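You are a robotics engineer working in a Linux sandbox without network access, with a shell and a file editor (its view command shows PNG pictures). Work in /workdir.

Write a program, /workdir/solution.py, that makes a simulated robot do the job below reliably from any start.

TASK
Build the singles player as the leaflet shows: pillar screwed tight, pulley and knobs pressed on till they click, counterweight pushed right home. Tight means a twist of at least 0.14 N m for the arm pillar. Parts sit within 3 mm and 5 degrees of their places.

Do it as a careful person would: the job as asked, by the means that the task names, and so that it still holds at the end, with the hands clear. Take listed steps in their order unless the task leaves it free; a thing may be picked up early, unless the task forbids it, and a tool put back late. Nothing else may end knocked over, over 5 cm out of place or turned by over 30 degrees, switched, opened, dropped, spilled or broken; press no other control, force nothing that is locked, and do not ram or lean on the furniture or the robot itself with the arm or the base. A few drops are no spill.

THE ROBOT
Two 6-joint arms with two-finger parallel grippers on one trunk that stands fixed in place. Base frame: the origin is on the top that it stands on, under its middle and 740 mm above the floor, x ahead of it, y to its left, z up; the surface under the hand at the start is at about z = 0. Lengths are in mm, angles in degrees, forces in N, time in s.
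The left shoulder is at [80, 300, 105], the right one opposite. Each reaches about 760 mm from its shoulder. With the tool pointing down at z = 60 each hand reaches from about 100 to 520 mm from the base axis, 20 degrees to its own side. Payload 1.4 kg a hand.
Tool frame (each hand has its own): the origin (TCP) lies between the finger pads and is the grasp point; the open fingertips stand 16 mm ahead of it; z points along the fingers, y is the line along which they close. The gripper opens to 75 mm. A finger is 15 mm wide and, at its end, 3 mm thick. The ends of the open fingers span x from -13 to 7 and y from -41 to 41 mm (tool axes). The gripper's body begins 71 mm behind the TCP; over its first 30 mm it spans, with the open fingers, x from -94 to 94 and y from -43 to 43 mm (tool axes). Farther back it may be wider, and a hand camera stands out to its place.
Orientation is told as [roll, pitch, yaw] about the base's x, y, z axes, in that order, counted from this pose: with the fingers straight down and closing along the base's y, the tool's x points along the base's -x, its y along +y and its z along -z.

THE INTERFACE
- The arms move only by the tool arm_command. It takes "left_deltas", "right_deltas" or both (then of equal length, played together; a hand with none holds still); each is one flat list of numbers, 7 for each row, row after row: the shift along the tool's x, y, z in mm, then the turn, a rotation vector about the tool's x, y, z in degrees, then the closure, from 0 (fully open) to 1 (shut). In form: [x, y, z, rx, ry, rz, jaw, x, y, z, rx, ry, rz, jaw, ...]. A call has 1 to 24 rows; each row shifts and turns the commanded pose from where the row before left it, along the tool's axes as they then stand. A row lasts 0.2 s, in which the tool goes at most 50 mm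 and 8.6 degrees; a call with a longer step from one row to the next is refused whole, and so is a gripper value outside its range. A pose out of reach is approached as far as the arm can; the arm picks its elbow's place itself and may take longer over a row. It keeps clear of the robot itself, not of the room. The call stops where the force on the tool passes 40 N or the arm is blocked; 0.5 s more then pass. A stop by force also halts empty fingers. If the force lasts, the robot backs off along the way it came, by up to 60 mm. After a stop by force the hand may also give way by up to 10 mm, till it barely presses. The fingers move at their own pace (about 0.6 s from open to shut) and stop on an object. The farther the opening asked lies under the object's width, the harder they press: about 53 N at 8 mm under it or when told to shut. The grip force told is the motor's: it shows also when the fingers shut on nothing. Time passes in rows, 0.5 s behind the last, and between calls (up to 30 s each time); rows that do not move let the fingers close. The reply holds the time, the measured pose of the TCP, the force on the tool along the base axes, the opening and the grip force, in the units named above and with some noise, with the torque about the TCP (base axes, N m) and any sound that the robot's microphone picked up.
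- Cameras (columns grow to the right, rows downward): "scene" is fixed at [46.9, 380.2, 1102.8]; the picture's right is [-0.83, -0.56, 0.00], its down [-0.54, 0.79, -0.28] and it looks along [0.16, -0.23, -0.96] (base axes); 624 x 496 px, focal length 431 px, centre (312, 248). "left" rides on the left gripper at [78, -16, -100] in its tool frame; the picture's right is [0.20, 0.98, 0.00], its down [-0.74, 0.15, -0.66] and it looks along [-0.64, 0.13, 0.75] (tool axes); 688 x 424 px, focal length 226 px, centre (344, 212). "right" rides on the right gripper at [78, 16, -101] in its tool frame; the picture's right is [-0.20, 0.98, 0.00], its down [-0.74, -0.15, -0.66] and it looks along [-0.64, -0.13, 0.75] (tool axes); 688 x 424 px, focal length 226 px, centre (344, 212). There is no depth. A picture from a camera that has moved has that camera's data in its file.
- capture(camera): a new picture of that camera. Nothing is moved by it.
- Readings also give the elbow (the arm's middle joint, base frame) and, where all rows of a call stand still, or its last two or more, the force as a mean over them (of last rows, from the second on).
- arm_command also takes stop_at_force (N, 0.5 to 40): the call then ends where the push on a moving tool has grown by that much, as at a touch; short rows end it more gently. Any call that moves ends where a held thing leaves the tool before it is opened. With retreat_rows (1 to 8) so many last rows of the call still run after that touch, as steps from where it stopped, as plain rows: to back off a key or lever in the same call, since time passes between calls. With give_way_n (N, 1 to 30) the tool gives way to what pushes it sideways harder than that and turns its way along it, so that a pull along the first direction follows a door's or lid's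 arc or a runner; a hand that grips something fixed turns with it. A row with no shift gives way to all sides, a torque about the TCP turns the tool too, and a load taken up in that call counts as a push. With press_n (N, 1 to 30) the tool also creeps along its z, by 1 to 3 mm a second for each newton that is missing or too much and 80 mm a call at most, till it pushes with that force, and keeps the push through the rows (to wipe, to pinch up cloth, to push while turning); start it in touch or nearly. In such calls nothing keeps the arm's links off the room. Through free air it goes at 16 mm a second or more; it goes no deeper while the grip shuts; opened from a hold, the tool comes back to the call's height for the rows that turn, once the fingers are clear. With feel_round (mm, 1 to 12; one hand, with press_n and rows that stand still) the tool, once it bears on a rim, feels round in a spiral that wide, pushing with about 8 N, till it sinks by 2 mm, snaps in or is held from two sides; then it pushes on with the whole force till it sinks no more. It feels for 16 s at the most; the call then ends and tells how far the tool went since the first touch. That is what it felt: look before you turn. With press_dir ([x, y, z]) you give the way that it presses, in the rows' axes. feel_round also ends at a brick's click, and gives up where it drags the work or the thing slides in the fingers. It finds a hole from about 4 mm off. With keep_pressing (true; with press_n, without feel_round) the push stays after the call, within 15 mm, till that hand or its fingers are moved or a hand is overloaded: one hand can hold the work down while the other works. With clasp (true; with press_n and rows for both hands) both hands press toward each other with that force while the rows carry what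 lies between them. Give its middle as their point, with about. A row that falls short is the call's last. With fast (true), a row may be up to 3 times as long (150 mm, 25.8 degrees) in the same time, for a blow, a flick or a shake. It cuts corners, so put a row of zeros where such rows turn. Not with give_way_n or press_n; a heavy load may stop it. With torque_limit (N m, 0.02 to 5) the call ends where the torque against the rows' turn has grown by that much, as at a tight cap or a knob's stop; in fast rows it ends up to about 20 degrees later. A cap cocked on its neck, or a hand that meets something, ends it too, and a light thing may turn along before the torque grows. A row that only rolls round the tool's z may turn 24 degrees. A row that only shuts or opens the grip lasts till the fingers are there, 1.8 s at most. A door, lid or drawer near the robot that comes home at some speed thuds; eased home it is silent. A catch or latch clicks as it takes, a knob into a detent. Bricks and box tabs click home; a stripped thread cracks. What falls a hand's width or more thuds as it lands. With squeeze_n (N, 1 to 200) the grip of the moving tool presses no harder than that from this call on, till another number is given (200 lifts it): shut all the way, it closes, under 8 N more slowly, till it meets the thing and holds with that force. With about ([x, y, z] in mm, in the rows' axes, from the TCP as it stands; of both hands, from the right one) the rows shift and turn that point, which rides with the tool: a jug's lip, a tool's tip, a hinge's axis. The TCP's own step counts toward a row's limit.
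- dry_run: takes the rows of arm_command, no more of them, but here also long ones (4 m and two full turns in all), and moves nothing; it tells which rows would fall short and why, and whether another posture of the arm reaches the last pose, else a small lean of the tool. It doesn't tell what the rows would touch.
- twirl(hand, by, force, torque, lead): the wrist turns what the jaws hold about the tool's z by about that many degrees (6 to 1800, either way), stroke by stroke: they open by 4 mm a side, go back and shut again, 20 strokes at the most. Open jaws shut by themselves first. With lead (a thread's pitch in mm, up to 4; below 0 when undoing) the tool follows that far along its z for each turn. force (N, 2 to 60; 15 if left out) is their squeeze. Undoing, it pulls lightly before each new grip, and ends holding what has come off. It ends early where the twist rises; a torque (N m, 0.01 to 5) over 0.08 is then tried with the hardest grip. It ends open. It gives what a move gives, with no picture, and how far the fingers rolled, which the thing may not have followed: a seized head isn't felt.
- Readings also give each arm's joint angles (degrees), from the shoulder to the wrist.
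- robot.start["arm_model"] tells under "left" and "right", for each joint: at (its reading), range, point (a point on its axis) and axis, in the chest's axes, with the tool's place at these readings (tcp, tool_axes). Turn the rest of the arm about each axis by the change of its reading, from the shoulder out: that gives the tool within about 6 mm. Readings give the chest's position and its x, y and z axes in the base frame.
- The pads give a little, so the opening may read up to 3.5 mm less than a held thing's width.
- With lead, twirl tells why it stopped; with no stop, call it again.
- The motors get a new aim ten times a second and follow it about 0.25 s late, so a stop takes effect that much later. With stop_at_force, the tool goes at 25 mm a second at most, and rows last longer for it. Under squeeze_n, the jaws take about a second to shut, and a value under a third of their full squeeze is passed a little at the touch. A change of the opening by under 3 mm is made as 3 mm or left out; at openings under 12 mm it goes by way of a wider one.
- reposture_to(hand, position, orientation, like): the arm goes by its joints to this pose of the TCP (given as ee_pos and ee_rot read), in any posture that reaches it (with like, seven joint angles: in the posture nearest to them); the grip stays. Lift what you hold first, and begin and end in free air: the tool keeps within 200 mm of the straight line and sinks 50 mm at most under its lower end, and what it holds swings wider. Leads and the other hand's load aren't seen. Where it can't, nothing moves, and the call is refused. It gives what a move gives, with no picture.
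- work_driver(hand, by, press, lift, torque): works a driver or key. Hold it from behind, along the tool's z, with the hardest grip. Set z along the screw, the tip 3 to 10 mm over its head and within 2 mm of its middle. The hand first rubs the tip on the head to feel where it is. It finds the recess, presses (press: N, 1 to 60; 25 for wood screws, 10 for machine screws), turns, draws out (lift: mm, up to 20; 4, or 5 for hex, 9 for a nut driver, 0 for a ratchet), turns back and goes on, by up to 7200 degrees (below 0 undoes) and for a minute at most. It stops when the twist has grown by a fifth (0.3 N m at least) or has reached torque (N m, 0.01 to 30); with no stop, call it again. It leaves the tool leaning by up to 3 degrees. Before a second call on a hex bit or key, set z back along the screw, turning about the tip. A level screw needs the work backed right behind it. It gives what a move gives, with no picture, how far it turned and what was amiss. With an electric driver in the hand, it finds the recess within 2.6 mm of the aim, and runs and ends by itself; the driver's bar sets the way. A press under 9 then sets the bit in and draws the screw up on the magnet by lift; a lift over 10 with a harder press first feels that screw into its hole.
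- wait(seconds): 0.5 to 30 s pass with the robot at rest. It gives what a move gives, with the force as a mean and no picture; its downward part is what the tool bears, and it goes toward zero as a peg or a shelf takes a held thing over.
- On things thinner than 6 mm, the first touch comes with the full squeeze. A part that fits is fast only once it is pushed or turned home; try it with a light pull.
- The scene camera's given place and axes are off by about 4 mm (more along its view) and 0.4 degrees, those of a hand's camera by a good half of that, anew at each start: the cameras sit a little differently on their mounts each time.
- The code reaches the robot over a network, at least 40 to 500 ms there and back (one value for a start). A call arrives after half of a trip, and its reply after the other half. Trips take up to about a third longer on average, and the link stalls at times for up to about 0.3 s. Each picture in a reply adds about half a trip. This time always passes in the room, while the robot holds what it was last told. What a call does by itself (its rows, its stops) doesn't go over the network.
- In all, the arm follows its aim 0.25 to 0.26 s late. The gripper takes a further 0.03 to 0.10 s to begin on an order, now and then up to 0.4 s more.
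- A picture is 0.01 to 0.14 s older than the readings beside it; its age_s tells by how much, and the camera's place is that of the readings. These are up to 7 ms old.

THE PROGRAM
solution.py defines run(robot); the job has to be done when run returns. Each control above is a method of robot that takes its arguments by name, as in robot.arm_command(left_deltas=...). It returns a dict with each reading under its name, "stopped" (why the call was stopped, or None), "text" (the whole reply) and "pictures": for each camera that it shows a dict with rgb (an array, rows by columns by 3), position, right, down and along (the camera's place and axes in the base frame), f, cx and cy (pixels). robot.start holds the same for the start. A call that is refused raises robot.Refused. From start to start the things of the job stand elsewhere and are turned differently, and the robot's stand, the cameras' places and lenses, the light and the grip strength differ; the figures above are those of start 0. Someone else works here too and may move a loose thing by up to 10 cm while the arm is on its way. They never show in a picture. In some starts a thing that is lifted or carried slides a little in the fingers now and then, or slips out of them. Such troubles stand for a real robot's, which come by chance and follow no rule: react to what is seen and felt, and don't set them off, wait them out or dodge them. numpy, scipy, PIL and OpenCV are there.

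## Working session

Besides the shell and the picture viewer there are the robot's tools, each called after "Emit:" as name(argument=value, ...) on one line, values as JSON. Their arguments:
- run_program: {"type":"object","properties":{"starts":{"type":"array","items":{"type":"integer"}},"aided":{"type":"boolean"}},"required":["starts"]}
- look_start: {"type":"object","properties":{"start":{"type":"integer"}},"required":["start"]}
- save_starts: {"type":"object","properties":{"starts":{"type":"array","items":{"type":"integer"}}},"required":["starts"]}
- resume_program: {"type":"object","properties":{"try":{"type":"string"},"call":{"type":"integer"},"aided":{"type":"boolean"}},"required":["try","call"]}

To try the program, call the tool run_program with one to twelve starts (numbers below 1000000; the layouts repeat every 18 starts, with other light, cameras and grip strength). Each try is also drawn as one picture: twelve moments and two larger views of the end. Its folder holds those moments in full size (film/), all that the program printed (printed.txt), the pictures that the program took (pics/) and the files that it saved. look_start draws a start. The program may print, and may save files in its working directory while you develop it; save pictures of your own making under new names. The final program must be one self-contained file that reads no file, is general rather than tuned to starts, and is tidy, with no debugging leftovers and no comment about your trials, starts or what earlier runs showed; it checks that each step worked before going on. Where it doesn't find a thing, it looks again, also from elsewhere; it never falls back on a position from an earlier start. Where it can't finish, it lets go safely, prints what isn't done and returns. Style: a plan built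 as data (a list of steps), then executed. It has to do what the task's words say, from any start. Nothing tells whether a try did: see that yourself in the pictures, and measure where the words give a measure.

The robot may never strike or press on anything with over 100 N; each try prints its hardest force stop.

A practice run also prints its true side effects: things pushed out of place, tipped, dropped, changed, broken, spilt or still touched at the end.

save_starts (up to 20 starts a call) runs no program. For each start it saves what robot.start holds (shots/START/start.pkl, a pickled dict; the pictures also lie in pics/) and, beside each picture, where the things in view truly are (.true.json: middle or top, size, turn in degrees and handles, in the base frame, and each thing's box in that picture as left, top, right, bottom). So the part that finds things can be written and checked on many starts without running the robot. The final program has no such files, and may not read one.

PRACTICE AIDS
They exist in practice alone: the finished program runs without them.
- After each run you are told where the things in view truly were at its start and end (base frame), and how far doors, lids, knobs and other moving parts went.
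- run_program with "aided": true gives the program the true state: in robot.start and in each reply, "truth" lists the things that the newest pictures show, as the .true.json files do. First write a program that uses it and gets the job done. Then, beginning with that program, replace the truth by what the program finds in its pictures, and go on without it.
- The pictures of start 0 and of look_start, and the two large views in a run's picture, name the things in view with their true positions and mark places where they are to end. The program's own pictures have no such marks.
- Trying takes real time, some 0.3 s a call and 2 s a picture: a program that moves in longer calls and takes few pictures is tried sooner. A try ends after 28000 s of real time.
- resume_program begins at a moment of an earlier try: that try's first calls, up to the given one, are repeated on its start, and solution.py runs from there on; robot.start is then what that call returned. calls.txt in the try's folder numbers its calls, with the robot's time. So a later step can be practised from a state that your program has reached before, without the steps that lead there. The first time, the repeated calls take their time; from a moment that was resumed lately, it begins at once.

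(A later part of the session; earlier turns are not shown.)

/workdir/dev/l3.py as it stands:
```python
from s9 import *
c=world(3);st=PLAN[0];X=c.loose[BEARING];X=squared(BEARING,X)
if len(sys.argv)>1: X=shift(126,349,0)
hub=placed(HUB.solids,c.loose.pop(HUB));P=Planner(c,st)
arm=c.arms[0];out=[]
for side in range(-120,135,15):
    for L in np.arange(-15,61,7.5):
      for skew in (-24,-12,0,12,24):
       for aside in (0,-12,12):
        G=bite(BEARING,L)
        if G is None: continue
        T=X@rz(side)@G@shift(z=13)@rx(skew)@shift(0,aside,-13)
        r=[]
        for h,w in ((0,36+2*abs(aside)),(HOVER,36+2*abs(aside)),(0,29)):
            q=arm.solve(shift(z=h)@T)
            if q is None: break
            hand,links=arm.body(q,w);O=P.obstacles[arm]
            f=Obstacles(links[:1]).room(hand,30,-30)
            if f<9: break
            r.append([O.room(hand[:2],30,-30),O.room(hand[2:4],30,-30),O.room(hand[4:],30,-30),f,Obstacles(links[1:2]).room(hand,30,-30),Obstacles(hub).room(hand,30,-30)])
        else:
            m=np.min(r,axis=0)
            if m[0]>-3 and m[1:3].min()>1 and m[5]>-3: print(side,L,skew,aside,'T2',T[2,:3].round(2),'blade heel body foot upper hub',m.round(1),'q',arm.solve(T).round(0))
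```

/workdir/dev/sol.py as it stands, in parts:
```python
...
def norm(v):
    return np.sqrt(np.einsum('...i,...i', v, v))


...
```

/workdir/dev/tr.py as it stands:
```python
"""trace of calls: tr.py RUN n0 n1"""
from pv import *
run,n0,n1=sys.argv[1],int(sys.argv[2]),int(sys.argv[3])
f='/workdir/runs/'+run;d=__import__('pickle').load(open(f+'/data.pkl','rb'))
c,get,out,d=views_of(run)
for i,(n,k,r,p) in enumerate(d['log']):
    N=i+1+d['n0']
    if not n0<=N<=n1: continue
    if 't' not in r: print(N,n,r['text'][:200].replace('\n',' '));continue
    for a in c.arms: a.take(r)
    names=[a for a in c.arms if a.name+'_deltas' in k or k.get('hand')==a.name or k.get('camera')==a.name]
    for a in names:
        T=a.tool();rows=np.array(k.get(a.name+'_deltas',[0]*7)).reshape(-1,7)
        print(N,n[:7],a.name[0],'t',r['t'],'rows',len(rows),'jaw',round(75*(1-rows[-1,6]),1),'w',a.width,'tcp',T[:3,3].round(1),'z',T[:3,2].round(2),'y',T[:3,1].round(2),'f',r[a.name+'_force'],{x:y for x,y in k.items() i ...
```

```bash
cd /workdir; export OMP_NUM_THREADS=1 OPENBLAS_NUM_THREADS=1; time python3 dev/l3.py | cut -c1-200; ls runs/027_start147 runs/027_start147/pics | head -40; grep -l "" runs/0*_start*/log.txt | while read f; do s=${f#*start}; s=${s%/*}; if [ $((s%18)) = 3 ]; then echo $f; fi; done
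```

```text
-45 37.5 24 0 T2 [ 0.35 -0.12 -0.93] blade heel body foot upper hub [-2.8  2.9  8.1 20.1  7.6  2.5] q [ -4.  -5. 142.  65.  98. -38.]
-30 22.5 12 12 T2 [ 0.06 -0.02 -1.  ] blade heel body foot upper hub [-0.7 20.4 30.  10.1 10.5  8.1] q [-18. -24. 148.  60.  92. -45.]
-30 30.0 12 12 T2 [ 0.18 -0.02 -0.98] blade heel body foot upper hub [-0.7 16.1 21.6 14.4  5.5  6.8] q [-13. -16. 145.  61.  96. -38.]
-30 37.5 12 12 T2 [ 0.31 -0.01 -0.95] blade heel body foot upper hub [-0.5 16.  16.1 14.8  3.4  2.3] q [ -9.  -8. 142.  62.  99. -32.]
-30 45.0 12 12 T2 [ 0.43 -0.   -0.9 ] blade heel body foot upper hub [-0.1 16.3 16.1 12.3  0.1 -2.8] q [ -6.  -0. 139.  64. 102. -27.]
-15 22.5 24 0 T2 [ 0.02 -0.32 -0.95] blade heel body foot upper hub [-2.1 30.  30.  18.7 10.8 10. ] q [-35. -11. 142.  65.  79. -50.]
-15 22.5 24 -12 T2 [ 0.02 -0.32 -0.95] blade heel body foot upper hub [-2.1 30.  30.   9.9  3.7 10. ] q [-32. -14. 143.  66.  79. -47.]
-15 30.0 24 0 T2 [ 0.15 -0.31 -0.94] blade heel body foot upper hub [-2.8 28.3 30.  17.8  9.8  6.6] q [-30.  -6. 139.  66.  83. -43.]
-15 30.0 24 -12 T2 [ 0.15 -0.31 -0.94] blade heel body foot upper hub [-2.8 28.3 30.   9.1  0.9  6.9] q [-28.  -8. 140.  67.  82. -40.]
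0 7.5 24 0 T2 [-0.25 -0.39 -0.88] blade heel body foot upper hub [-2.4 30.  30.  10.6  9.2 20.5] q [-57. -17. 145.  65.  66. -63.]
0 15.0 24 0 T2 [-0.12 -0.4  -0.91] blade heel body foot upper hub [-1.9 30.  30.  11.9  3.5 17.3] q [-50. -13. 143.  65.  70. -54.]
0 22.5 24 0 T2 [ 0.01 -0.41 -0.91] blade heel body foot upper hub [-1.4 30.  30.  11.5  3.9 13.9] q [-45.  -8. 140.  65.  74. -47.]
0 30.0 24 0 T2 [ 0.14 -0.4  -0.9 ] blade heel body foot upper hub [-2.6 24.4 30.  12.2  2.1 10.4] q [-41.  -2. 138.  66.  77. -41.]
0 52.5 12 0 T2 [ 0.51 -0.18 -0.84] blade heel body foot upper hub [-2.2  3.5 12.5 11.5  0.1 -1.5] q [-24.  12. 131.  70.  91. -20.]
30 45.0 12 0 T2 [ 0.43 -0.37 -0.83] blade heel body foot upper hub [-2.   2.8  9.5 10.  -1.9  6.6] q [-47.  11. 132.  69.  78. -22.]
45 45.0 0 0 T2 [ 0.47 -0.26 -0.84] blade heel body foot upper hub [ 0.4  3.9 11.9 10.  -2.4  4.9] q [-48.  10. 132.  68.  80. -12.]
45 45.0 0 -12 T2 [ 0.47 -0.26 -0.84] blade heel body foot upper hub [ 0.8  3.9 15.1 10.1 -1.9  2.8] q [-45.  10. 132.  69.  78.  -9.]
60 45.0 -24 0 T2 [ 0.52  0.02 -0.85] blade heel body foot upper hub [-1.   8.7 19.5 15.1  4.9 -2.5] q [-40.  12. 131.  69.  89.   6.]
60 45.0 -24 12 T2 [ 0.52  0.02 -0.85] blade heel body foot upper hub [-1.   8.6 19.7 14.7  3.7 -2.5] q [-43.  12. 131.  69.  90.   3.]
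60 45.0 -12 0 T2 [ 0.52 -0.15 -0.84] blade heel body foot upper hub [ 1.8  2.7 11.9 12.4  2.2  2.5] q [-49.  12. 132.  69.  82.  -2.]
75 7.5 -24 0 T2 [ 0.02  0.05 -1.  ] blade heel body foot upper hub [-1.6 30.  30.  15.4 10.  14.8] q [-43. -24. 147.  60.  92.  30.]
75 7.5 -24 -12 T2 [ 0.02  0.05 -1.  ] blade heel body foot upper hub [-2.8 30.  30.  19.6 17.1 -1.1] q [-39. -22. 147.  59.  92.  34.]
75 15.0 -24 0 T2 [ 0.15  0.04 -0.99] blade heel body foot upper hub [-1.7 29.2 30.  12.4  6.3 12.3] q [-46. -16. 144.  61.  89.  24.]
75 15.0 -24 -12 T2 [ 0.15  0.04 -0.99] blade heel body foot upper hub [-2.7 29.2 30.  23.7 14.7 -2.1] q [-43. -15. 143.  60.  89.  28.]
75 22.5 -24 0 T2 [ 0.27  0.03 -0.96] blade heel body foot upper hub [-1.5 29.5 30.   9.3  1.6 10.4] q [-48.  -8. 141.  62.  87.  19.]
75 30.0 -24 0 T2 [ 0.38  0.02 -0.93] blade heel body foot upper hub [-1.2 19.1 30.   9.7 -2.8  8.1] q [-49.   0. 137.  65.  86.  15.]
75 37.5 -24 0 T2 [ 0.49 -0.01 -0.87] blade heel body foot upper hub [-0.8 11.1 20.5 12.8  0.1  6.4] q [-50.   8. 134.  67.  84.  10.]
90 0.0 -24 -12 T2 [-0.    0.03 -1.  ] blade heel body foot upper hub [-2.5 30.  30.  10.9 21.1  0.1] q [-44. -26. 148.  59.  92.  46.]
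90 7.5 -24 0 T2 [ 0.12  0.03 -0.99] blade heel body foot upper hub [-1.8 28.8 30.  13.7 18.1 19.5] q [-53. -20. 147.  61.  88.  34.]
90 7.5 -24 -12 T2 [ 0.12  0.03 -0.99] blade heel body foot upper hub [-2.5 28.8 30.  16.1 23.9 -0.6] q [-49. -18. 145.  60.  88.  38.]
90 7.5 -12 -12 T2 [ 0.12 -0.18 -0.98] blade heel body foot upper hub [ 3.3 23.3 30.  11.2  9.7  3.8] q [-61. -26. 150.  58.  78.  26.]
90 15.0 -24 0 T2 [ 0.24  0.02 -0.97] blade heel body foot upper hub [-1.6 26.2 30.  19.8 14.4 19.4] q [-56. -12. 144.  62.  85.  28.]
90 15.0 -24 -12 T2 [ 0.24  0.02 -0.97] blade heel body foot upper hub [-2.2 26.2 30.  19.9 19.  -1.5] q [-52. -11. 143.  61.  84.  31.]
90 15.0 -12 -12 T2 [ 0.24 -0.18 -0.95] blade heel body foot upper hub [ 3.1 18.9 30.  13.1  6.5  3.1] q [-64. -16. 146.  59.  76.  21.]
90 22.5 -24 0 T2 [ 0.35  0.01 -0.93] blade heel body foot upper hub [-1.4 20.4 30.  20.  10.  19.3] q [-58.  -4. 140.  63.  83.  22.]
90 22.5 -24 -12 T2 [ 0.35  0.01 -0.93] blade heel body foot upper hub [-1.5 20.4 30.  19.8 17.1 -2.5] q [-55.  -3. 140.  63.  82.  25.]
90 22.5 -12 -12 T2 [ 0.35 -0.19 -0.92] blade heel body foot upper hub [ 2.8 14.  28.6 13.2  4.   2.5] q [-65.  -7. 143.  61.  74.  16.]
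90 30.0 -24 0 T2 [ 0.46 -0.02 -0.89] blade heel body foot upper hub [-1.   8.  19.6 19.8  6.4 18.7] q [-59.   4. 137.  65.  81.  17.]
90 30.0 -12 -12 T2 [ 0.46 -0.2  -0.86] blade heel body foot upper hub [ 2.7  4.2 15.6 13.4 -0.1  2.3] q [-66.   2. 139.  64.  72.  11.]
105 7.5 -24 0 T2 [ 0.22  0.04 -0.98] blade heel body foot upper hub [-2.3 25.6 30.  10.6 18.6 18.9] q [-62. -17. 146.  62.  84.  39.]
105 15.0 -24 0 T2 [ 0.33  0.02 -0.94] blade heel body foot upper hub [-2.1 22.4 30.  18.  20.1 19.4] q [-65.  -9. 144.  62.  81.  32.]
105 15.0 -24 -12 T2 [ 0.33  0.02 -0.94] blade heel body foot upper hub [-2.6 22.4 30.  17.9 25.   1.3] q [-62.  -7. 142.  62.  80.  35.]
105 15.0 -12 -12 T2 [ 0.33 -0.17 -0.93] blade heel body foot upper hub [ 2.8 16.8 30.  11.6 13.8  5.2] q [-73. -14. 147.  60.  73.  25.]
105 22.5 -24 0 T2 [ 0.44  0.   -0.9 ] blade heel body foot upper hub [-1.7 10.2 21.1 20.  18.  19.9] q [-67.  -1. 141.  64.  79.  25.]
105 22.5 -24 -12 T2 [ 0.44  0.   -0.9 ] blade heel body foot upper hub [-1.8 10.2 21.1 19.7 24.4  1.4] q [-64.   0. 140.  63.  78.  28.]
105 22.5 -12 0 T2 [ 0.44 -0.18 -0.88] blade heel body foot upper hub [ 1.1  9.1 23.6 13.5  2.7 26.6] q [-78.  -5. 145.  62.  72.  16.]
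105 22.5 -12 -12 T2 [ 0.44 -0.18 -0.88] blade heel body foot upper hub [ 2.   9.1 23.6 16.  10.1  5.4] q [-75.  -4. 144.  61.  71.  20.]
105 30.0 -24 0 T2 [ 0.55 -0.02 -0.84] blade heel body foot upper hub [-1.2  4.3  8.3 20.2 13.5 20.5] q [-69.   7. 138.  66.  77.  20.]
105 30.0 -12 -12 T2 [ 0.55 -0.2  -0.81] blade heel body foot upper hub [-1.3  4.2  9.9 17.7  7.   5.2] q [-76.   5. 140.  64.  69.  14.]
120 15.0 -24 0 T2 [ 0.42  0.05 -0.91] blade heel body foot upper hub [-3.  11.  22.7 11.8 16.2 21.6] q [-74.  -6. 144.  63.  78.  36.]
runs/027_start147:
calls.txt
data.pkl
film
film.png
log.txt
pics
printed.txt
solution.py

runs/027_start147/pics:
000_left.json
000_left.png
000_right.json
000_right.png
000_scene.json
000_scene.png
005_left.json
005_left.png
007_right.json
007_right.png
010_left.json
010_left.png
012_right.json
012_right.png
015_left.json
015_left.png
017_right.json
017_right.png
018_scene.json
018_scene.png
023_left.json
023_left.png
027_left.json
027_left.png
030_left.json
030_left.png
035_left.json
035_left.png
039_left.json
runs/022_start57/log.txt
runs/023_start75/log.txt
runs/024_start93/log.txt
runs/025_start111/log.txt
runs/026_start129/log.txt
runs/027_start147/log.txt
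runs/029_start3/log.txt
real	0m5.280s
user	0m5.026s
sys	0m0.108s
```

Emit:
look_start(start=3)

```text
t: 0.0
left_ee_pos: [397.4, 295.2, 112.1]
left_ee_rot: [-0.6, 0.9, 0.0]
left_force: [-0.8, -0.3, 0.0]
left_torque: [0.02, -0.06, 0.04]
left_width: 75.0
left_grasp_force: 0.1
left_joint angles: [0.5, 25.3, 0.0, 76.6, 79.0, 89.4, 0.5]
left_elbow: [192.8, 298.9, 344.0]
right_ee_pos: [396.9, -295.9, 119.4]
right_ee_rot: [0.4, 1.9, -0.2]
right_force: [0.1, -1.0, -0.3]
right_torque: [-0.01, -0.01, -0.03]
right_width: 75.0
right_grasp_force: 0.1
right_joint angles: [0.4, 26.3, 0.0, 73.7, 81.8, 89.6, 0.7]
right_elbow: [197.0, -298.9, 342.1]
chest position: [0.1, -0.0, 105.1]
chest axes: [[1.0, 0.0, 0.0], [0.0, 1.0, 0.0], [0.0, 0.0, 1.0]]
pictures: runs/031_start3/pics/000_scene.png, runs/031_start3/pics/000_right.png, runs/031_start3/pics/000_left.png
```

View /workdir/runs/031_start3/pics/000_scene.png

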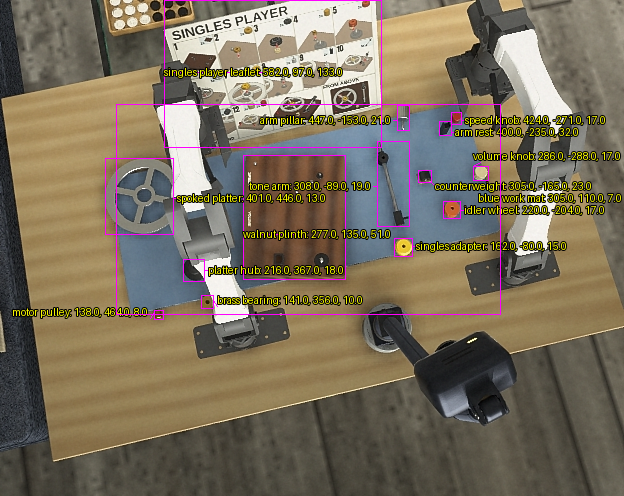

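```bash
cd /workdir; for r in 022_start57 023_start75 024_start93 025_start111 026_start129 027_start147; do echo "== $r"; sed -n '/checkpoint.*built 0/,/checkpoint.*built 1/p' runs/$r/log.txt | grep -E "plan|grasp|TROUBLE|study|FAILED" | head -12 | cut -c1-220; done
```

```text
== 022_start57
[81 t242] TROUBLE brass bearing no hand can get at the brass bearing
[91 t293] TROUBLE brass bearing no hand can get at the brass bearing
[100 t317] TROUBLE brass bearing no hand can get at the brass bearing
[112 t353] TROUBLE brass bearing no hand can get at the brass bearing
FAILED brass bearing no hand can get at the brass bearing
[119 t356] plan platter hub left final cost [0. 0.] q [-24. -18. 142.  49.  94.  17.] [ 37.  11. 103.  58.  90. -10.]
[122 t364] study hub merit [0.76 0.65] change [0.7 0.4 0.  0.  0.  0. ] at [217. 368.  13.] 0  TRUE [216.0, 367.0, 18.0] yaw -124.0 tilt 0
[126 t372] grasp left lean 7 width -2.1 miss [-0.6  0.1  0.7  0.1  0.1  0.2]
== 023_start75
[80 t239] plan brass bearing left to [220. 570.   4.] cost [1.2 4.1] q [-24.  10. 133.  69.  93. -16.] [-33.  21. 119.  48. 127. -78.]
[84 t280] study bearing merit [0.92 0.91] change [-4.1  1.  -3.7  0.5 21.4  0. ] at [139. 357.   5.] 0  TRUE [141.0, 356.0, 10.0] yaw -169.0 tilt 22
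[84 t280] TROUBLE brass bearing no hand can get at the brass bearing
[98 t315] plan brass bearing left to [220. 570.   4.] cost [1.2 4.1] q [-27.  12. 132.  69.  93. -14.] [-33.  21. 119.  48. 127. -78.]
[101 t322] study bearing merit [0.11 0.27] change [0. 0. 0. 0. 0. 0.] at [140. 356.   9.] 20  TRUE [119.0, 377.0, 5.0] yaw -170.0 tilt 0
[101 t322] TROUBLE brass bearing the brass bearing is not where it was
[114 t342] plan brass bearing left final cost [0.6 0.6] q [-15.  -8. 146.  61. 103. -32.] [ 16.  14. 110.  61.  69.  74.]
[117 t350] study bearing merit [0.89 0.85] change [0.  0.7 0.  0.  0.  0. ] at [118. 378.   5.] 0  TRUE [119.0, 377.0, 5.0] yaw -170.0 tilt 0
[119 t353] TROUBLE brass bearing the left arm was stopped
[133 t356] plan brass bearing left final cost [0.6 0.6] q [-15.  -8. 145.  62. 103. -32.] [ 16.  14. 110.  61.  69.  74.]
[136 t365] TROUBLE brass bearing the left arm was stopped on its way
[143 t368] plan brass bearing left final cost [0.6 0.6] q [-16.  -8. 146.  61. 103. -32.] [ 16.  14. 110.  61.  69.  74.]
== 024_start93
[82 t215] plan brass bearing left to [220. 570.   4.] cost [1.4 4.1] q [-37.  13. 131.  70.  87. -16.] [-33.  21. 119.  48. 127. -79.]
[86 t256] study bearing merit [0.93 0.89] change [-4.2 -1.3 -3.8 -0.1 22.1  0. ] at [139. 356.   5.] 0  TRUE [141.0, 356.0, 10.0] yaw -169.0 tilt 22
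[86 t256] TROUBLE brass bearing no hand can get at the brass bearing
[101 t288] plan brass bearing left to [220. 570.   4.] cost [1.3 4.1] q [-24.  14. 132.  69.  94. -15.] [-33.  21. 119.  48. 127. -79.]
[104 t295] study bearing merit [0.92 0.89] change [-3.8  1.  -3.3  0.6 18.4  0. ] at [139. 358.   5.] 0  TRUE [141.0, 356.0, 10.0] yaw -169.0 tilt 22
[104 t295] TROUBLE brass bearing no hand can get at the brass bearing
[119 t324] plan brass bearing left to [220. 570.   4.] cost [1.2 4.1] q [-25.  13. 132.  69.  94. -15.] [-33.  21. 119.  48. 127. -79.]
[122 t332] study bearing merit [0.93 0.89] change [-4.8 -0.2 -3.1  0.2 19.2  0. ] at [139. 357.   5.] 0  TRUE [141.0, 356.0, 10.0] yaw -169.0 tilt 22
[122 t332] TROUBLE brass bearing no hand can get at the brass bearing
[139 t357] plan brass bearing left to [220. 570.   4.] cost [1.1 4.1] q [-15.  11. 133.  68.  99. -14.] [-33.  21. 119.  48. 127. -79.]
[142 t365] study bearing merit [0.92 0.89] change [-4.6  1.2 -3.  -0.4 18.7  0. ] at [138. 358.   5.] 0  TRUE [141.0, 356.0, 10.0] yaw -169.0 tilt 22
[142 t365] TROUBLE brass bearing no hand can get at the brass bearing
== 025_start111
[109 t227] plan brass bearing left to [220. 570.   4.] cost [1.7 3.1] q [-35.  14. 131.  70.  88. -16.] [-33.  21. 119.  48. 127. -78.]
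[117 t251] study bearing merit [0.91 0.86] change [-0.1  0.6 -0.4  0.7  2.1  0. ] at [141. 357.   9.] 19  TRUE [141.0, 356.0, 10.0] yaw -169.0 tilt 22
[119 t256] TROUBLE brass bearing the fingers have come down on something
[124 t259] plan brass bearing left to [220. 570.   4.] cost [4.5 3.1] q [-25.  13. 132.  69.  93. -14.] [-33.  21. 119.  48. 127. -78.]
[130 t267] study bearing merit [0.91 0.86] change [-0.3  0.9  0.1 -0.3 -0.1  0. ] at [140. 358.   9.] 19  TRUE [141.0, 356.0, 10.0] yaw -169.0 tilt 22
[138 t276] grasp left lean 34 width -2.4 miss [ 2.3 -2.7 -0.4  1.   0.1  0.2]
[152 t293] study bearing merit [0.9  0.85] change [0.8 0.  0.  0.  0.  0. ] at [220. 570.   5.] 0  TRUE [220.0, 569.0, 5.0] yaw 135.0 tilt 0
[152 t293] plan brass bearing left final cost [0. 0.] q [-59.   8. 120.  36.  92.  -2.] [ 36.   5. 113.  47.  89. -10.]
[155 t298] study bearing merit [0.85 0.79] change [-1.1  0.4  0.   0.   0.   0. ] at [219. 571.   5.] 0  TRUE [220.0, 569.0, 5.0] yaw 135.0 tilt 0
[159 t304] grasp left lean 15 width -1.9 miss [ 1.  -0.2  0.5  0.3  0.   0. ]
== 026_start129
[108 t213] plan brass bearing left to [220. 570.   4.] cost [1.6 3.1] q [-36.  13. 131.  70.  87. -17.] [-33.  21. 119.  48. 127. -78.]
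[116 t248] study bearing merit [0.9  0.85] change [ 0.  -0.5 -0.9  0.6  3.6  0. ] at [141. 356.   9.] 19  TRUE [141.0, 356.0, 10.0] yaw -169.0 tilt 22
[118 t252] TROUBLE brass bearing the fingers have come down on something
[123 t255] plan brass bearing left to [220. 570.   4.] cost [4.5 3.1] q [-25.  13. 131.  69.  93. -14.] [-33.  21. 119.  48. 127. -78.]
[129 t264] study bearing merit [0.91 0.87] change [-0.8  1.7  0.2 -0.3  0.3  0. ] at [140. 358.   9.] 19  TRUE [141.0, 356.0, 10.0] yaw -169.0 tilt 22
[131 t268] TROUBLE brass bearing the fingers have come down on something
[148 t298] plan brass bearing left to [220. 570.   4.] cost [7.7 3.1] q [-37.  15. 131.  70.  88. -14.] [-33.  21. 119.  48. 127. -78.]
[154 t307] study bearing merit [0.92 0.88] change [ 0.3  0.2 -0.7  0.1  2.3  0. ] at [141. 357.   9.] 18  TRUE [141.0, 356.0, 10.0] yaw -169.0 tilt 22
[156 t311] TROUBLE brass bearing the fingers have come down on something
[171 t330] plan brass bearing left to [220. 570.   4.] cost [10.7  3.1] q [-35.  14. 131.  70.  88. -16.] [-33.  21. 119.  48. 127. -78.]
[178 t343] study bearing merit [0.91 0.87] change [-0.3  0.1 -0.7  1.2  3.4  0. ] at [141. 357.   9.] 18  TRUE [141.0, 356.0, 10.0] yaw -169.0 tilt 22
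[180 t347] TROUBLE brass bearing the fingers have come down on something
== 027_start147
[111 t228] plan brass bearing left to [220. 570.   4.] cost [1.6 3.1] q [-34.  12. 132.  69.  88. -19.] [-33.  21. 119.  48. 127. -79.]
[120 t242] study bearing merit [0.9  0.84] change [-2.  -0.5 -1.   1.2  8.   0. ] at [140. 356.   9.] 16  TRUE [141.0, 356.0, 10.0] yaw -169.0 tilt 22
[124 t248] TROUBLE brass bearing the left arm was stopped
[131 t250] TROUBLE brass bearing no hand can take the brass bearing to its seat
[147 t274] plan brass bearing left to [220. 570.   4.] cost [4.8 3.1] q [-41.  17. 130.  70.  86. -11.] [-33.  21. 119.  48. 127. -79.]
[153 t284] study bearing merit [0.88 0.81] change [-0.6 -0.8  0.2 -2.6  0.2  0. ] at [140. 356.   9.] 18  TRUE [141.0, 356.0, 10.0] yaw -169.0 tilt 22
[157 t290] TROUBLE brass bearing the left arm was stopped
[170 t310] TROUBLE brass bearing no hand can take the brass bearing to its seat
[278 t502] plan brass bearing left to [220. 570.   4.] cost [4.5 3.1] q [-24.  12. 132.  69.  94. -16.] [-33.  21. 119.  48. 127. -79.]
[284 t510] study bearing merit [0.87 0.8 ] change [-1.6  0.5  0.1  2.2  2.1  0. ] at [139. 358.   9.] 18  TRUE [141.0, 356.0, 10.0] yaw -169.0 tilt 22
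[294 t520] TROUBLE brass bearing the brass bearing is not rightly between the fingers
[405 t740] TROUBLE brass bearing no hand can take the brass bearing to its seat
```

```bash
cd /workdir; cat src/a_geom.py; cat dev/ed.py; cat dev/s6.py | head -40
```

```text
"""Builds the singles player from its kit, with two soft arms that work by sight and feel.

The arms first calibrate themselves on the plinth and the mat and find the parts by fitting
models to their pictures. Then they work through PLAN, one part after the other.
Lengths are in mm and angles in degrees; a pose is a 4 x 4 matrix.
"""
import copy
import itertools
import re
from collections import namedtuple
from contextlib import suppress
from dataclasses import dataclass, replace
from functools import cache
from operator import attrgetter

import cv2
import numpy as np
from scipy.optimize import least_squares, linprog
from scipy.spatial import ConvexHull
from scipy.spatial.transform import Rotation


class Trouble(Exception):
    """A move did not work out as it was meant to."""


class Adrift(Trouble):
    """The plinth has been moved."""


class Astray(Trouble):
    """A part is not where, or not as, it was thought to be."""


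# ---------------------------------------------------------------- poses and solids

EYE = np.eye(4)
UP = np.array([0., 0., 1.])


def shift(x=0., y=0., z=0.):
    T = EYE.copy()
    T[:3, 3] = x, y, z
    return T


def turn(i, j, angle):
    T = EYE.copy()
    T[i, i] = T[j, j] = np.cos(np.radians(angle))
    T[j, i] = np.sin(np.radians(angle))
    T[i, j] = -T[j, i]
    return T


def rx(angle):
    return turn(1, 2, angle)


def ry(angle):
    return turn(2, 0, angle)


def rz(angle):
    return turn(0, 1, angle)


def twist(v):
    """The pose that a shift and a rotation vector make."""
    T = shift(*v[:3])
    T[:3, :3] = cv2.Rodrigues(np.radians(np.asarray(v[3:], float)))[0]
    return T


def untwist(T):
    w = np.array([T[2, 1] - T[1, 2], T[0, 2] - T[2, 0], T[1, 0] - T[0, 1]]) / 2
    sine = norm(w)
    angle = np.degrees(np.arctan2(sine, (np.trace(T) - 2) / 2))
    return np.r_[T[:3, 3], w * angle / max(sine, 1e-12)]


def inv(T):
    out = EYE.copy()
    out[:3, :3] = T[:3, :3].T
    out[:3, 3] = -T[:3, 3] @ T[:3, :3]
    return out


def move(T, points):
    return np.asarray(points) @ T[:3, :3].T + T[:3, 3]


def unmove(T, points):
    return (points - T[:3, 3]) @ T[:3, :3]


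def norm(v):
    return np.sqrt(np.einsum('...i,...i', v, v))


def unit(v):
    return v / np.maximum(norm(v), 1e-12)[..., None]


def heading(v):
    return np.degrees(np.arctan2(v[1], v[0]))


def levelled(X, z):
    """The pose X set upright at height z."""
    return shift(X[0, 3], X[1, 3], z) @ rz(heading(X[:, 0]))


def untilted(X):
    """The turn of X, with its steepest axis set plumb."""
    steepest = X[:3, np.argmax(abs(X[2, :3]))]
    axis = np.cross(steepest * np.sign(steepest[2]), UP)
    return twist(np.r_[0, 0, 0, unit(axis) * np.degrees(np.arcsin(norm(axis)))]) @ shift(*-X[:3, 3]) @ X


def dotted(lines, step):
    """Points along straight lines, and the lines' direction at each."""
    points, ways = [np.zeros((0, 3))], [np.zeros((0, 3))]
    for a, b in lines:
        a, b = np.asarray(a, float), np.asarray(b, float)
        n = max(1, int(norm(b - a) / step))
        points.append(a + (np.arange(n)[:, None] + .5) / n * (b - a))
        ways.append(np.tile(unit(b - a), (n, 1)))
    return np.vstack(points), np.vstack(ways)


def loop(corners):
    return list(zip(corners, corners[1:] + corners[:1]))


def circle(radius, z, n):
    a = np.arange(n) * 2 * np.pi / n
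    return np.c_[radius * np.cos(a), radius * np.sin(a), z + 0 * a]


class Solid:
    """A convex body, or a ring if it has a bore along its own z; `at` places it, and `lines` show on it."""

    def __init__(self, corners, at=EYE, bore=0., colour=None, lines=(), step=1.2):
        corners = np.asarray(corners, float)
        hull = ConvexHull(corners)
        self.at, self.bore, self.colour = at, bore, colour
        self.corners = corners[hull.vertices]
        self.planes = hull.equations[np.unique(hull.equations.round(3), axis=0, return_index=True)[1]]
        self.middle = (corners.min(0) + corners.max(0)) / 2
        self.centre, self.radius = move(at, self.middle), norm(corners - self.middle).max()
        creases = [corners[np.delete(face, k)] for i, face in enumerate(hull.simplices)
                   for k, j in enumerate(hull.neighbors[i])
                   if i < j and hull.equations[i, :3] @ hull.equations[j, :3] < .999]
        self.dots = np.vstack([self.corners, dotted(creases, max(3.5, self.radius / 12))[0]])
        self.rims = dotted(lines, step)

    def moved(self, T):
        other = copy.copy(self)
        other.at, other.centre = T @ self.at, move(T, self.centre)
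        return other

    def grown(self, by):
        other = copy.copy(self)
        other.planes, other.radius = self.planes - (0, 0, 0, by), self.radius + by
        return other

    def gap(self, points):
        """How far each point lies outside, at least."""
        p = unmove(self.at, points)
        gaps = (p @ self.planes[:, :3].T + self.planes[:, 3]).max(-1)
        return np.maximum(gaps, self.bore - norm(p[..., :2])) if self.bore else gaps

    def hides(self, eye, points, grow=0.):
        """Which points this body screens from the eye."""
        eye = unmove(self.at, eye)
        rays = unmove(self.at, points) - eye
        far = norm(rays)
        rays /= far[:, None]
        to = self.middle - eye
        near = np.flatnonzero(to @ to - (rays @ to) ** 2 < (self.radius + grow) ** 2)
        hidden = np.zeros(len(points), bool)
        if len(near):
            rays = rays[near]
            slope = rays @ self.planes[:, :3].T
            meet = (grow - .05 - self.planes[:, :3] @ eye - self.planes[:, 3]) / (slope + 1e-12)
            enter = np.where(slope < 0, meet, 0).max(1)
            leave = np.minimum(np.where(slope >= 0, meet, 1e9).min(1), far[near] - .3)
            widest = np.maximum(*(norm((eye + rays * t[:, None])[:, :2]) for t in (enter, leave)))
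            hidden[near] = (enter < leave) & (widest >= self.bore - grow)
        return hidden

    def limbs(self, eye):
        """The lines of the outline that depend on where it is seen from."""
        return []

    def edges(self, eye):
        points, ways = dotted(self.limbs(unmove(self.at, eye)), 1.2)
        return (move(self.at, np.vstack([self.rims[0], points])),
                np.vstack([self.rims[1], ways]) @ self.at[:3, :3].T)


class Lathe(Solid):
    """A turned body, given by (radius, z) pairs; marks are further circles that show."""

    def __init__(self, profile, marks=(), **more):
        widest = max(r for r, _ in profile)
        sides = 12 if widest < 5 else 24 if widest < 50 else 48
        super().__init__(np.vstack([circle(r, z, sides) for r, z in profile]), **more)
        self.profile = profile
        rims = np.vstack([circle(r, z, int(14 + 24 * np.sqrt(max(r - 2, 0)))) for r, z in [*profile, *marks]])
        self.rims = rims, unit(np.cross(UP, rims))
        if self.bore:
            self.dots = np.vstack([self.dots, *(circle(self.bore, z, 48) for _, z in profile)])

    def limbs(self, eye):
        lines = []
        for (r0, z0), (r1, z1) in zip(self.profile, self.profile[1:]):
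            cosine = (r0 + (r1 - r0) * (eye[2] - z0) / (z1 - z0)) / max(norm(eye[:2]), 1e-6)
            if abs(cosine) < 1 and z1 - z0 > 2.5:
                for side in (1, -1):
                    T = rz(heading(eye) + side * np.degrees(np.arccos(cosine)))
                    lines.append(move(T, [(r0, 0, z0), (r1, 0, z1)]))
        return lines


class Box(Solid):
    """A box whose upright edges may be rounded; marks are further lines that show."""

    def __init__(self, low, high, rounded=0., marks=(), **more):
        (x0, y0, z0), (x1, y1, z1) = low, high
        self.rounded, self.span = rounded, (z0, z1)
        self.posts = np.array([(x1, y1), (x0, y1), (x0, y0), (x1, y0)]) - rounded * np.array(
            [(1, 1), (-1, 1), (-1, -1), (1, -1)])
        ring = [post + rounded * np.array([np.cos(a), np.sin(a)]) for i, post in enumerate(self.posts)
                for a in (i + np.linspace(0, 1, 4 if rounded else 1)) * np.pi / 2]
        lines = [line for z in self.span for line in loop([(*p, z) for p in ring])]
        uprights = [] if rounded else [((*p, z0), (*p, z1)) for p in ring]
        super().__init__([(*p, z) for p in ring for z in self.span], lines=[*lines, *uprights, *marks], **more)

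    def limbs(self, eye):
        lines = []
        for (i, post), side in itertools.product(enumerate(self.posts if self.rounded else []), (1, -1)):
            away = eye[:2] - post
            a = np.radians(heading(away)) + side * np.arccos(min(1, self.rounded / norm(away)))
            if (a - i * np.pi / 2) % (2 * np.pi) < np.pi / 2:
                lines.append([(*(post + self.rounded * np.array([np.cos(a), np.sin(a)])), z) for z in self.span])
        return lines


def placed(solids, T):
    return [solid.moved(T) for solid in solids]


def dots_of(solids):
    return np.vstack([move(solid.at, solid.dots) for solid in solids])


class Obstacles:
    """Solids that stand on the table, gathered for quick questions about the room between them."""

    def __init__(self, solids):
        self.solids = solids
        self.centres = np.array([s.centre for s in solids])
        self.radii = np.array([s.radius for s in solids])
        self.dots = [move(s.at, s.dots) for s in solids]

    def room(self, movers, enough, hopeless=0.):
        """The least gap to the moving solids; it counts no further than `enough`."""
        least = enough
        for mover in movers:
            dots = move(mover.at, mover.dots)
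            for i in np.flatnonzero(mover.gap(self.centres) - self.radii < least):
                if self.solids[i].gap(mover.centre) - mover.radius < least:
                    least = min(least, self.solids[i].gap(dots).min(), mover.gap(self.dots[i]).min())
                    if least < hopeless:
                        return least
        return least
def sub(f,a,b):
    s=open(f).read()
    assert s.count(a)==1,(f,a,s.count(a))
    open(f,'w').write(s.replace(a,b))
A,B,C,D,E,F,G,H=['/workdir/src/'+n+'.py' for n in 'a_geom b_kit c_sight d_arm e_cell f_find g_plan h_job'.split()]
L='/workdir/dev/log.py'
from s5 import *
import time
class Fake:
    def __init__(s,n): s.start=pickle.load(open(f'shots/{n}/start.pkl','rb'))
    class Refused(Exception): pass
    def capture(s,camera): return s.start
    def dry_run(s,**k): raise s.Refused
if __name__=='__main__':
  for s in range(18):
    t=time.time();c=Cell(Fake(s));v=c.overview();T=truth(s)
    c.mat = c.find_flat([v], MAT, ['table'], MAT_TOP, (25, 70, 4), (0,));c.mat = fit([v], MAT, c.mat, FLAT, rounds=FINE).pose;c.find_plinth([v]);c.find_leaflet([v])
    o=[]
    for n,X,a in (('blue work mat', c.mat,90), ('walnut plinth', c.plinth,0), ('singles player leaflet', c.leaflet@shift(96),90)):
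        if n in T:o+=[np.r_[X[:2,3]-T[n]['centre'][:2],(heading(X[:,0])-a-T[n]['yaw']+180)%360-180].round(0)]
    print(s,*o,round(time.time()-t,1))
  t=time.time();print(np.array(c.calibration_postures(c.arms[0],7)),time.time()-t);print(np.array(c.calibration_postures(c.arms[1],7)))
```

```bash
cd /workdir; grep -h "grasp " runs/02[5-7]_*/log.txt | python3 -c "
import sys,re,numpy as np
R=[]
for l in sys.stdin:
    m=re.search(r'lean (\d+) width (\S+) miss \[(.*)\]',l)
    if m: R.append([float(m[1]),float(m[2]),*map(float,m[3].split())])
R=np.array(R);np.set_printoptions(suppress=True,precision=1,linewidth=150)
print(len(R));print(np.percentile(R,[0,1,5,50,95,99,100],axis=0))
print(R[np.linalg.norm(R[:,2:5],axis=1)>3])
"; sed -n '/\[278 t502\]/,/\[405 t740\]/p' runs/027_start147/log.txt | head -20 | cut -c1-250; python3 dev/tr.py 027_start147 283 296 2>&1 | cut -c1-200
```

```text
509
[[ 0.  -3.1 -5.1 -3.4 -5.4 -2.1 -1.5 -0.7]
 [ 0.  -2.8 -1.7 -2.7 -2.2 -0.8 -1.1 -0.5]
 [ 7.  -2.3 -1.  -1.3 -0.9 -0.5 -0.5 -0.4]
 [15.  -1.4  0.   0.   0.3  0.   0.   0. ]
 [38.  -0.2  1.   1.1  1.2  0.6  0.5  0.4]
 [45.  -0.1  1.5  1.7  1.8  1.   0.8  0.6]
 [45.  -0.1  7.1  4.8  4.1  1.9  2.   0.6]]
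[[34.  -2.4  2.3 -2.7 -0.4  1.   0.1  0.2]
 [37.  -1.2  3.5  0.2  0.4  0.7  0.8 -0.3]
 [27.  -0.5  0.1  4.8  1.  -0.6 -1.1  0.6]
 [15.  -1.9 -0.8 -2.1 -2.3  0.1  0.   0. ]
 [15.  -2.4 -5.1 -1.7 -0.9 -0.2 -1.5 -0.5]
 [27.  -0.8 -3.2 -3.  -5.4  1.1  0.  -0.5]
 [23.  -1.4 -4.7 -0.3 -2.5  0.2 -0.6  0. ]
 [30.  -1.6  7.1 -0.4  4.1  0.2  2.   0.4]
 [27.  -0.7 -2.1 -3.2 -1.7  1.6  0.   0.1]
 [27.  -0.8 -0.7 -3.  -1.5  0.7  0.  -0.7]
 [15.  -2.3 -0.2 -3.4 -2.2 -0.4 -0.3  0.2]]
[278 t502] plan brass bearing left to [220. 570.   4.] cost [4.5 3.1] q [-24.  12. 132.  69.  94. -16.] [-33.  21. 119.  48. 127. -79.]
[284 t510] study bearing merit [0.87 0.8 ] change [-1.6  0.5  0.1  2.2  2.1  0. ] at [139. 358.   9.] 18  TRUE [141.0, 356.0, 10.0] yaw -169.0 tilt 22
   [294] arm_command squeeze_n=200 : stopped in row 1 (left hand): the force on the tool passed its limit at 40 N (the readings are from after the stop); the commanded pose is now the measured one | STOPPED stopped in row 1 (left hand): the force on 
[294 t520] TROUBLE brass bearing the brass bearing is not rightly between the fingers
[349 t623] find brass bearing 14 0.0  TRUE [126.0, 349.0, 5.0] yaw -163.0 tilt 0
[405 t740] find spoked platter 14 0.72 [403. 445.  13.] 0  TRUE [401.0, 446.0, 13.0] yaw -70.0 tilt 0
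283 arm_com l t 510.1 rows 10 jaw 33.8 w 34.1 tcp [150.3 360.4  66.7] z [-0.52 -0.19 -0.83] y [-0.21  0.97 -0.09] f [1.4, 0.0, 1.7] {} 
284 capture taken
285 arm_com l t 511.9 rows 4 jaw 33.8 w 34.1 tcp [150.9 361.2  36.6] z [-0.54 -0.17 -0.82] y [-0.23  0.97 -0.05] f [1.1, 2.2, 1.7] {} 
286 arm_com l t 513.2 rows 4 jaw 33.8 w 34.1 tcp [150.7 362.6  29.3] z [-0.54 -0.17 -0.82] y [-0.23  0.97 -0.05] f [1.8, 0.1, 8.2] {} 
287 arm_com l t 514.0 rows 1 jaw 33.8 w 34.1 tcp [150.5 362.4  28.9] z [-0.54 -0.17 -0.83] y [-0.23  0.97 -0.05] f [7.4, 2.1, 10.3] {} 
288 arm_com l t 514.8 rows 1 jaw 33.8 w 34.1 tcp [147.6 360.4  28. ] z [-0.54 -0.17 -0.83] y [-0.23  0.97 -0.05] f [8.9, 3.5, 12.8] {} 
289 arm_com l t 515.6 rows 1 jaw 33.8 w 34.1 tcp [149.7 360.9  28.6] z [-0.54 -0.17 -0.82] y [-0.23  0.97 -0.05] f [-0.5, 1.0, 10.4] {} 
290 arm_com l t 516.4 rows 1 jaw 33.8 w 34.1 tcp [149.5 361.3  28. ] z [-0.53 -0.17 -0.83] y [-0.23  0.97 -0.05] f [6.5, 2.9, 13.7] {} 
291 arm_com l t 517.2 rows 1 jaw 33.8 w 33.9 tcp [149.5 360.6  27.4] z [-0.53 -0.17 -0.83] y [-0.23  0.97 -0.05] f [4.9, 2.6, 16.3] {} 
292 arm_com l t 518.0 rows 1 jaw 33.8 w 33.9 tcp [148.1 360.2  27.2] z [-0.54 -0.17 -0.83] y [-0.23  0.97 -0.05] f [6.4, 3.7, 17.6] {} 
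293 arm_com l t 518.8 rows 1 jaw 33.8 w 34.1 tcp [150.3 361.5  28.3] z [-0.55 -0.18 -0.82] y [-0.23  0.97 -0.06] f [-0.9, -0.4, 13.6] {} 
294 arm_com l t 519.7 rows 1 jaw 0.0 w 15.0 tcp [147.7 357.   33.8] z [-0.56 -0.2  -0.8 ] y [-0.24  0.97 -0.08] f [-0.1, 0.7, 1.4] {'squeeze_n': 200} stopped in row 1 (left hand): the force on the too
295 arm_com l t 520.5 rows 1 jaw 21.0 w 21.1 tcp [149.7 357.9  31.5] z [-0.56 -0.2  -0.81] y [-0.24  0.97 -0.07] f [2.0, 0.1, 0.3] {'squeeze_n': 200} 
296 arm_com l t 522.1 rows 5 jaw 21.0 w 21.1 tcp [151.6 358.2  73. ] z [-0.54 -0.19 -0.82] y [-0.23  0.97 -0.07] f [-0.8, -0.2, -2.0] {} 
```

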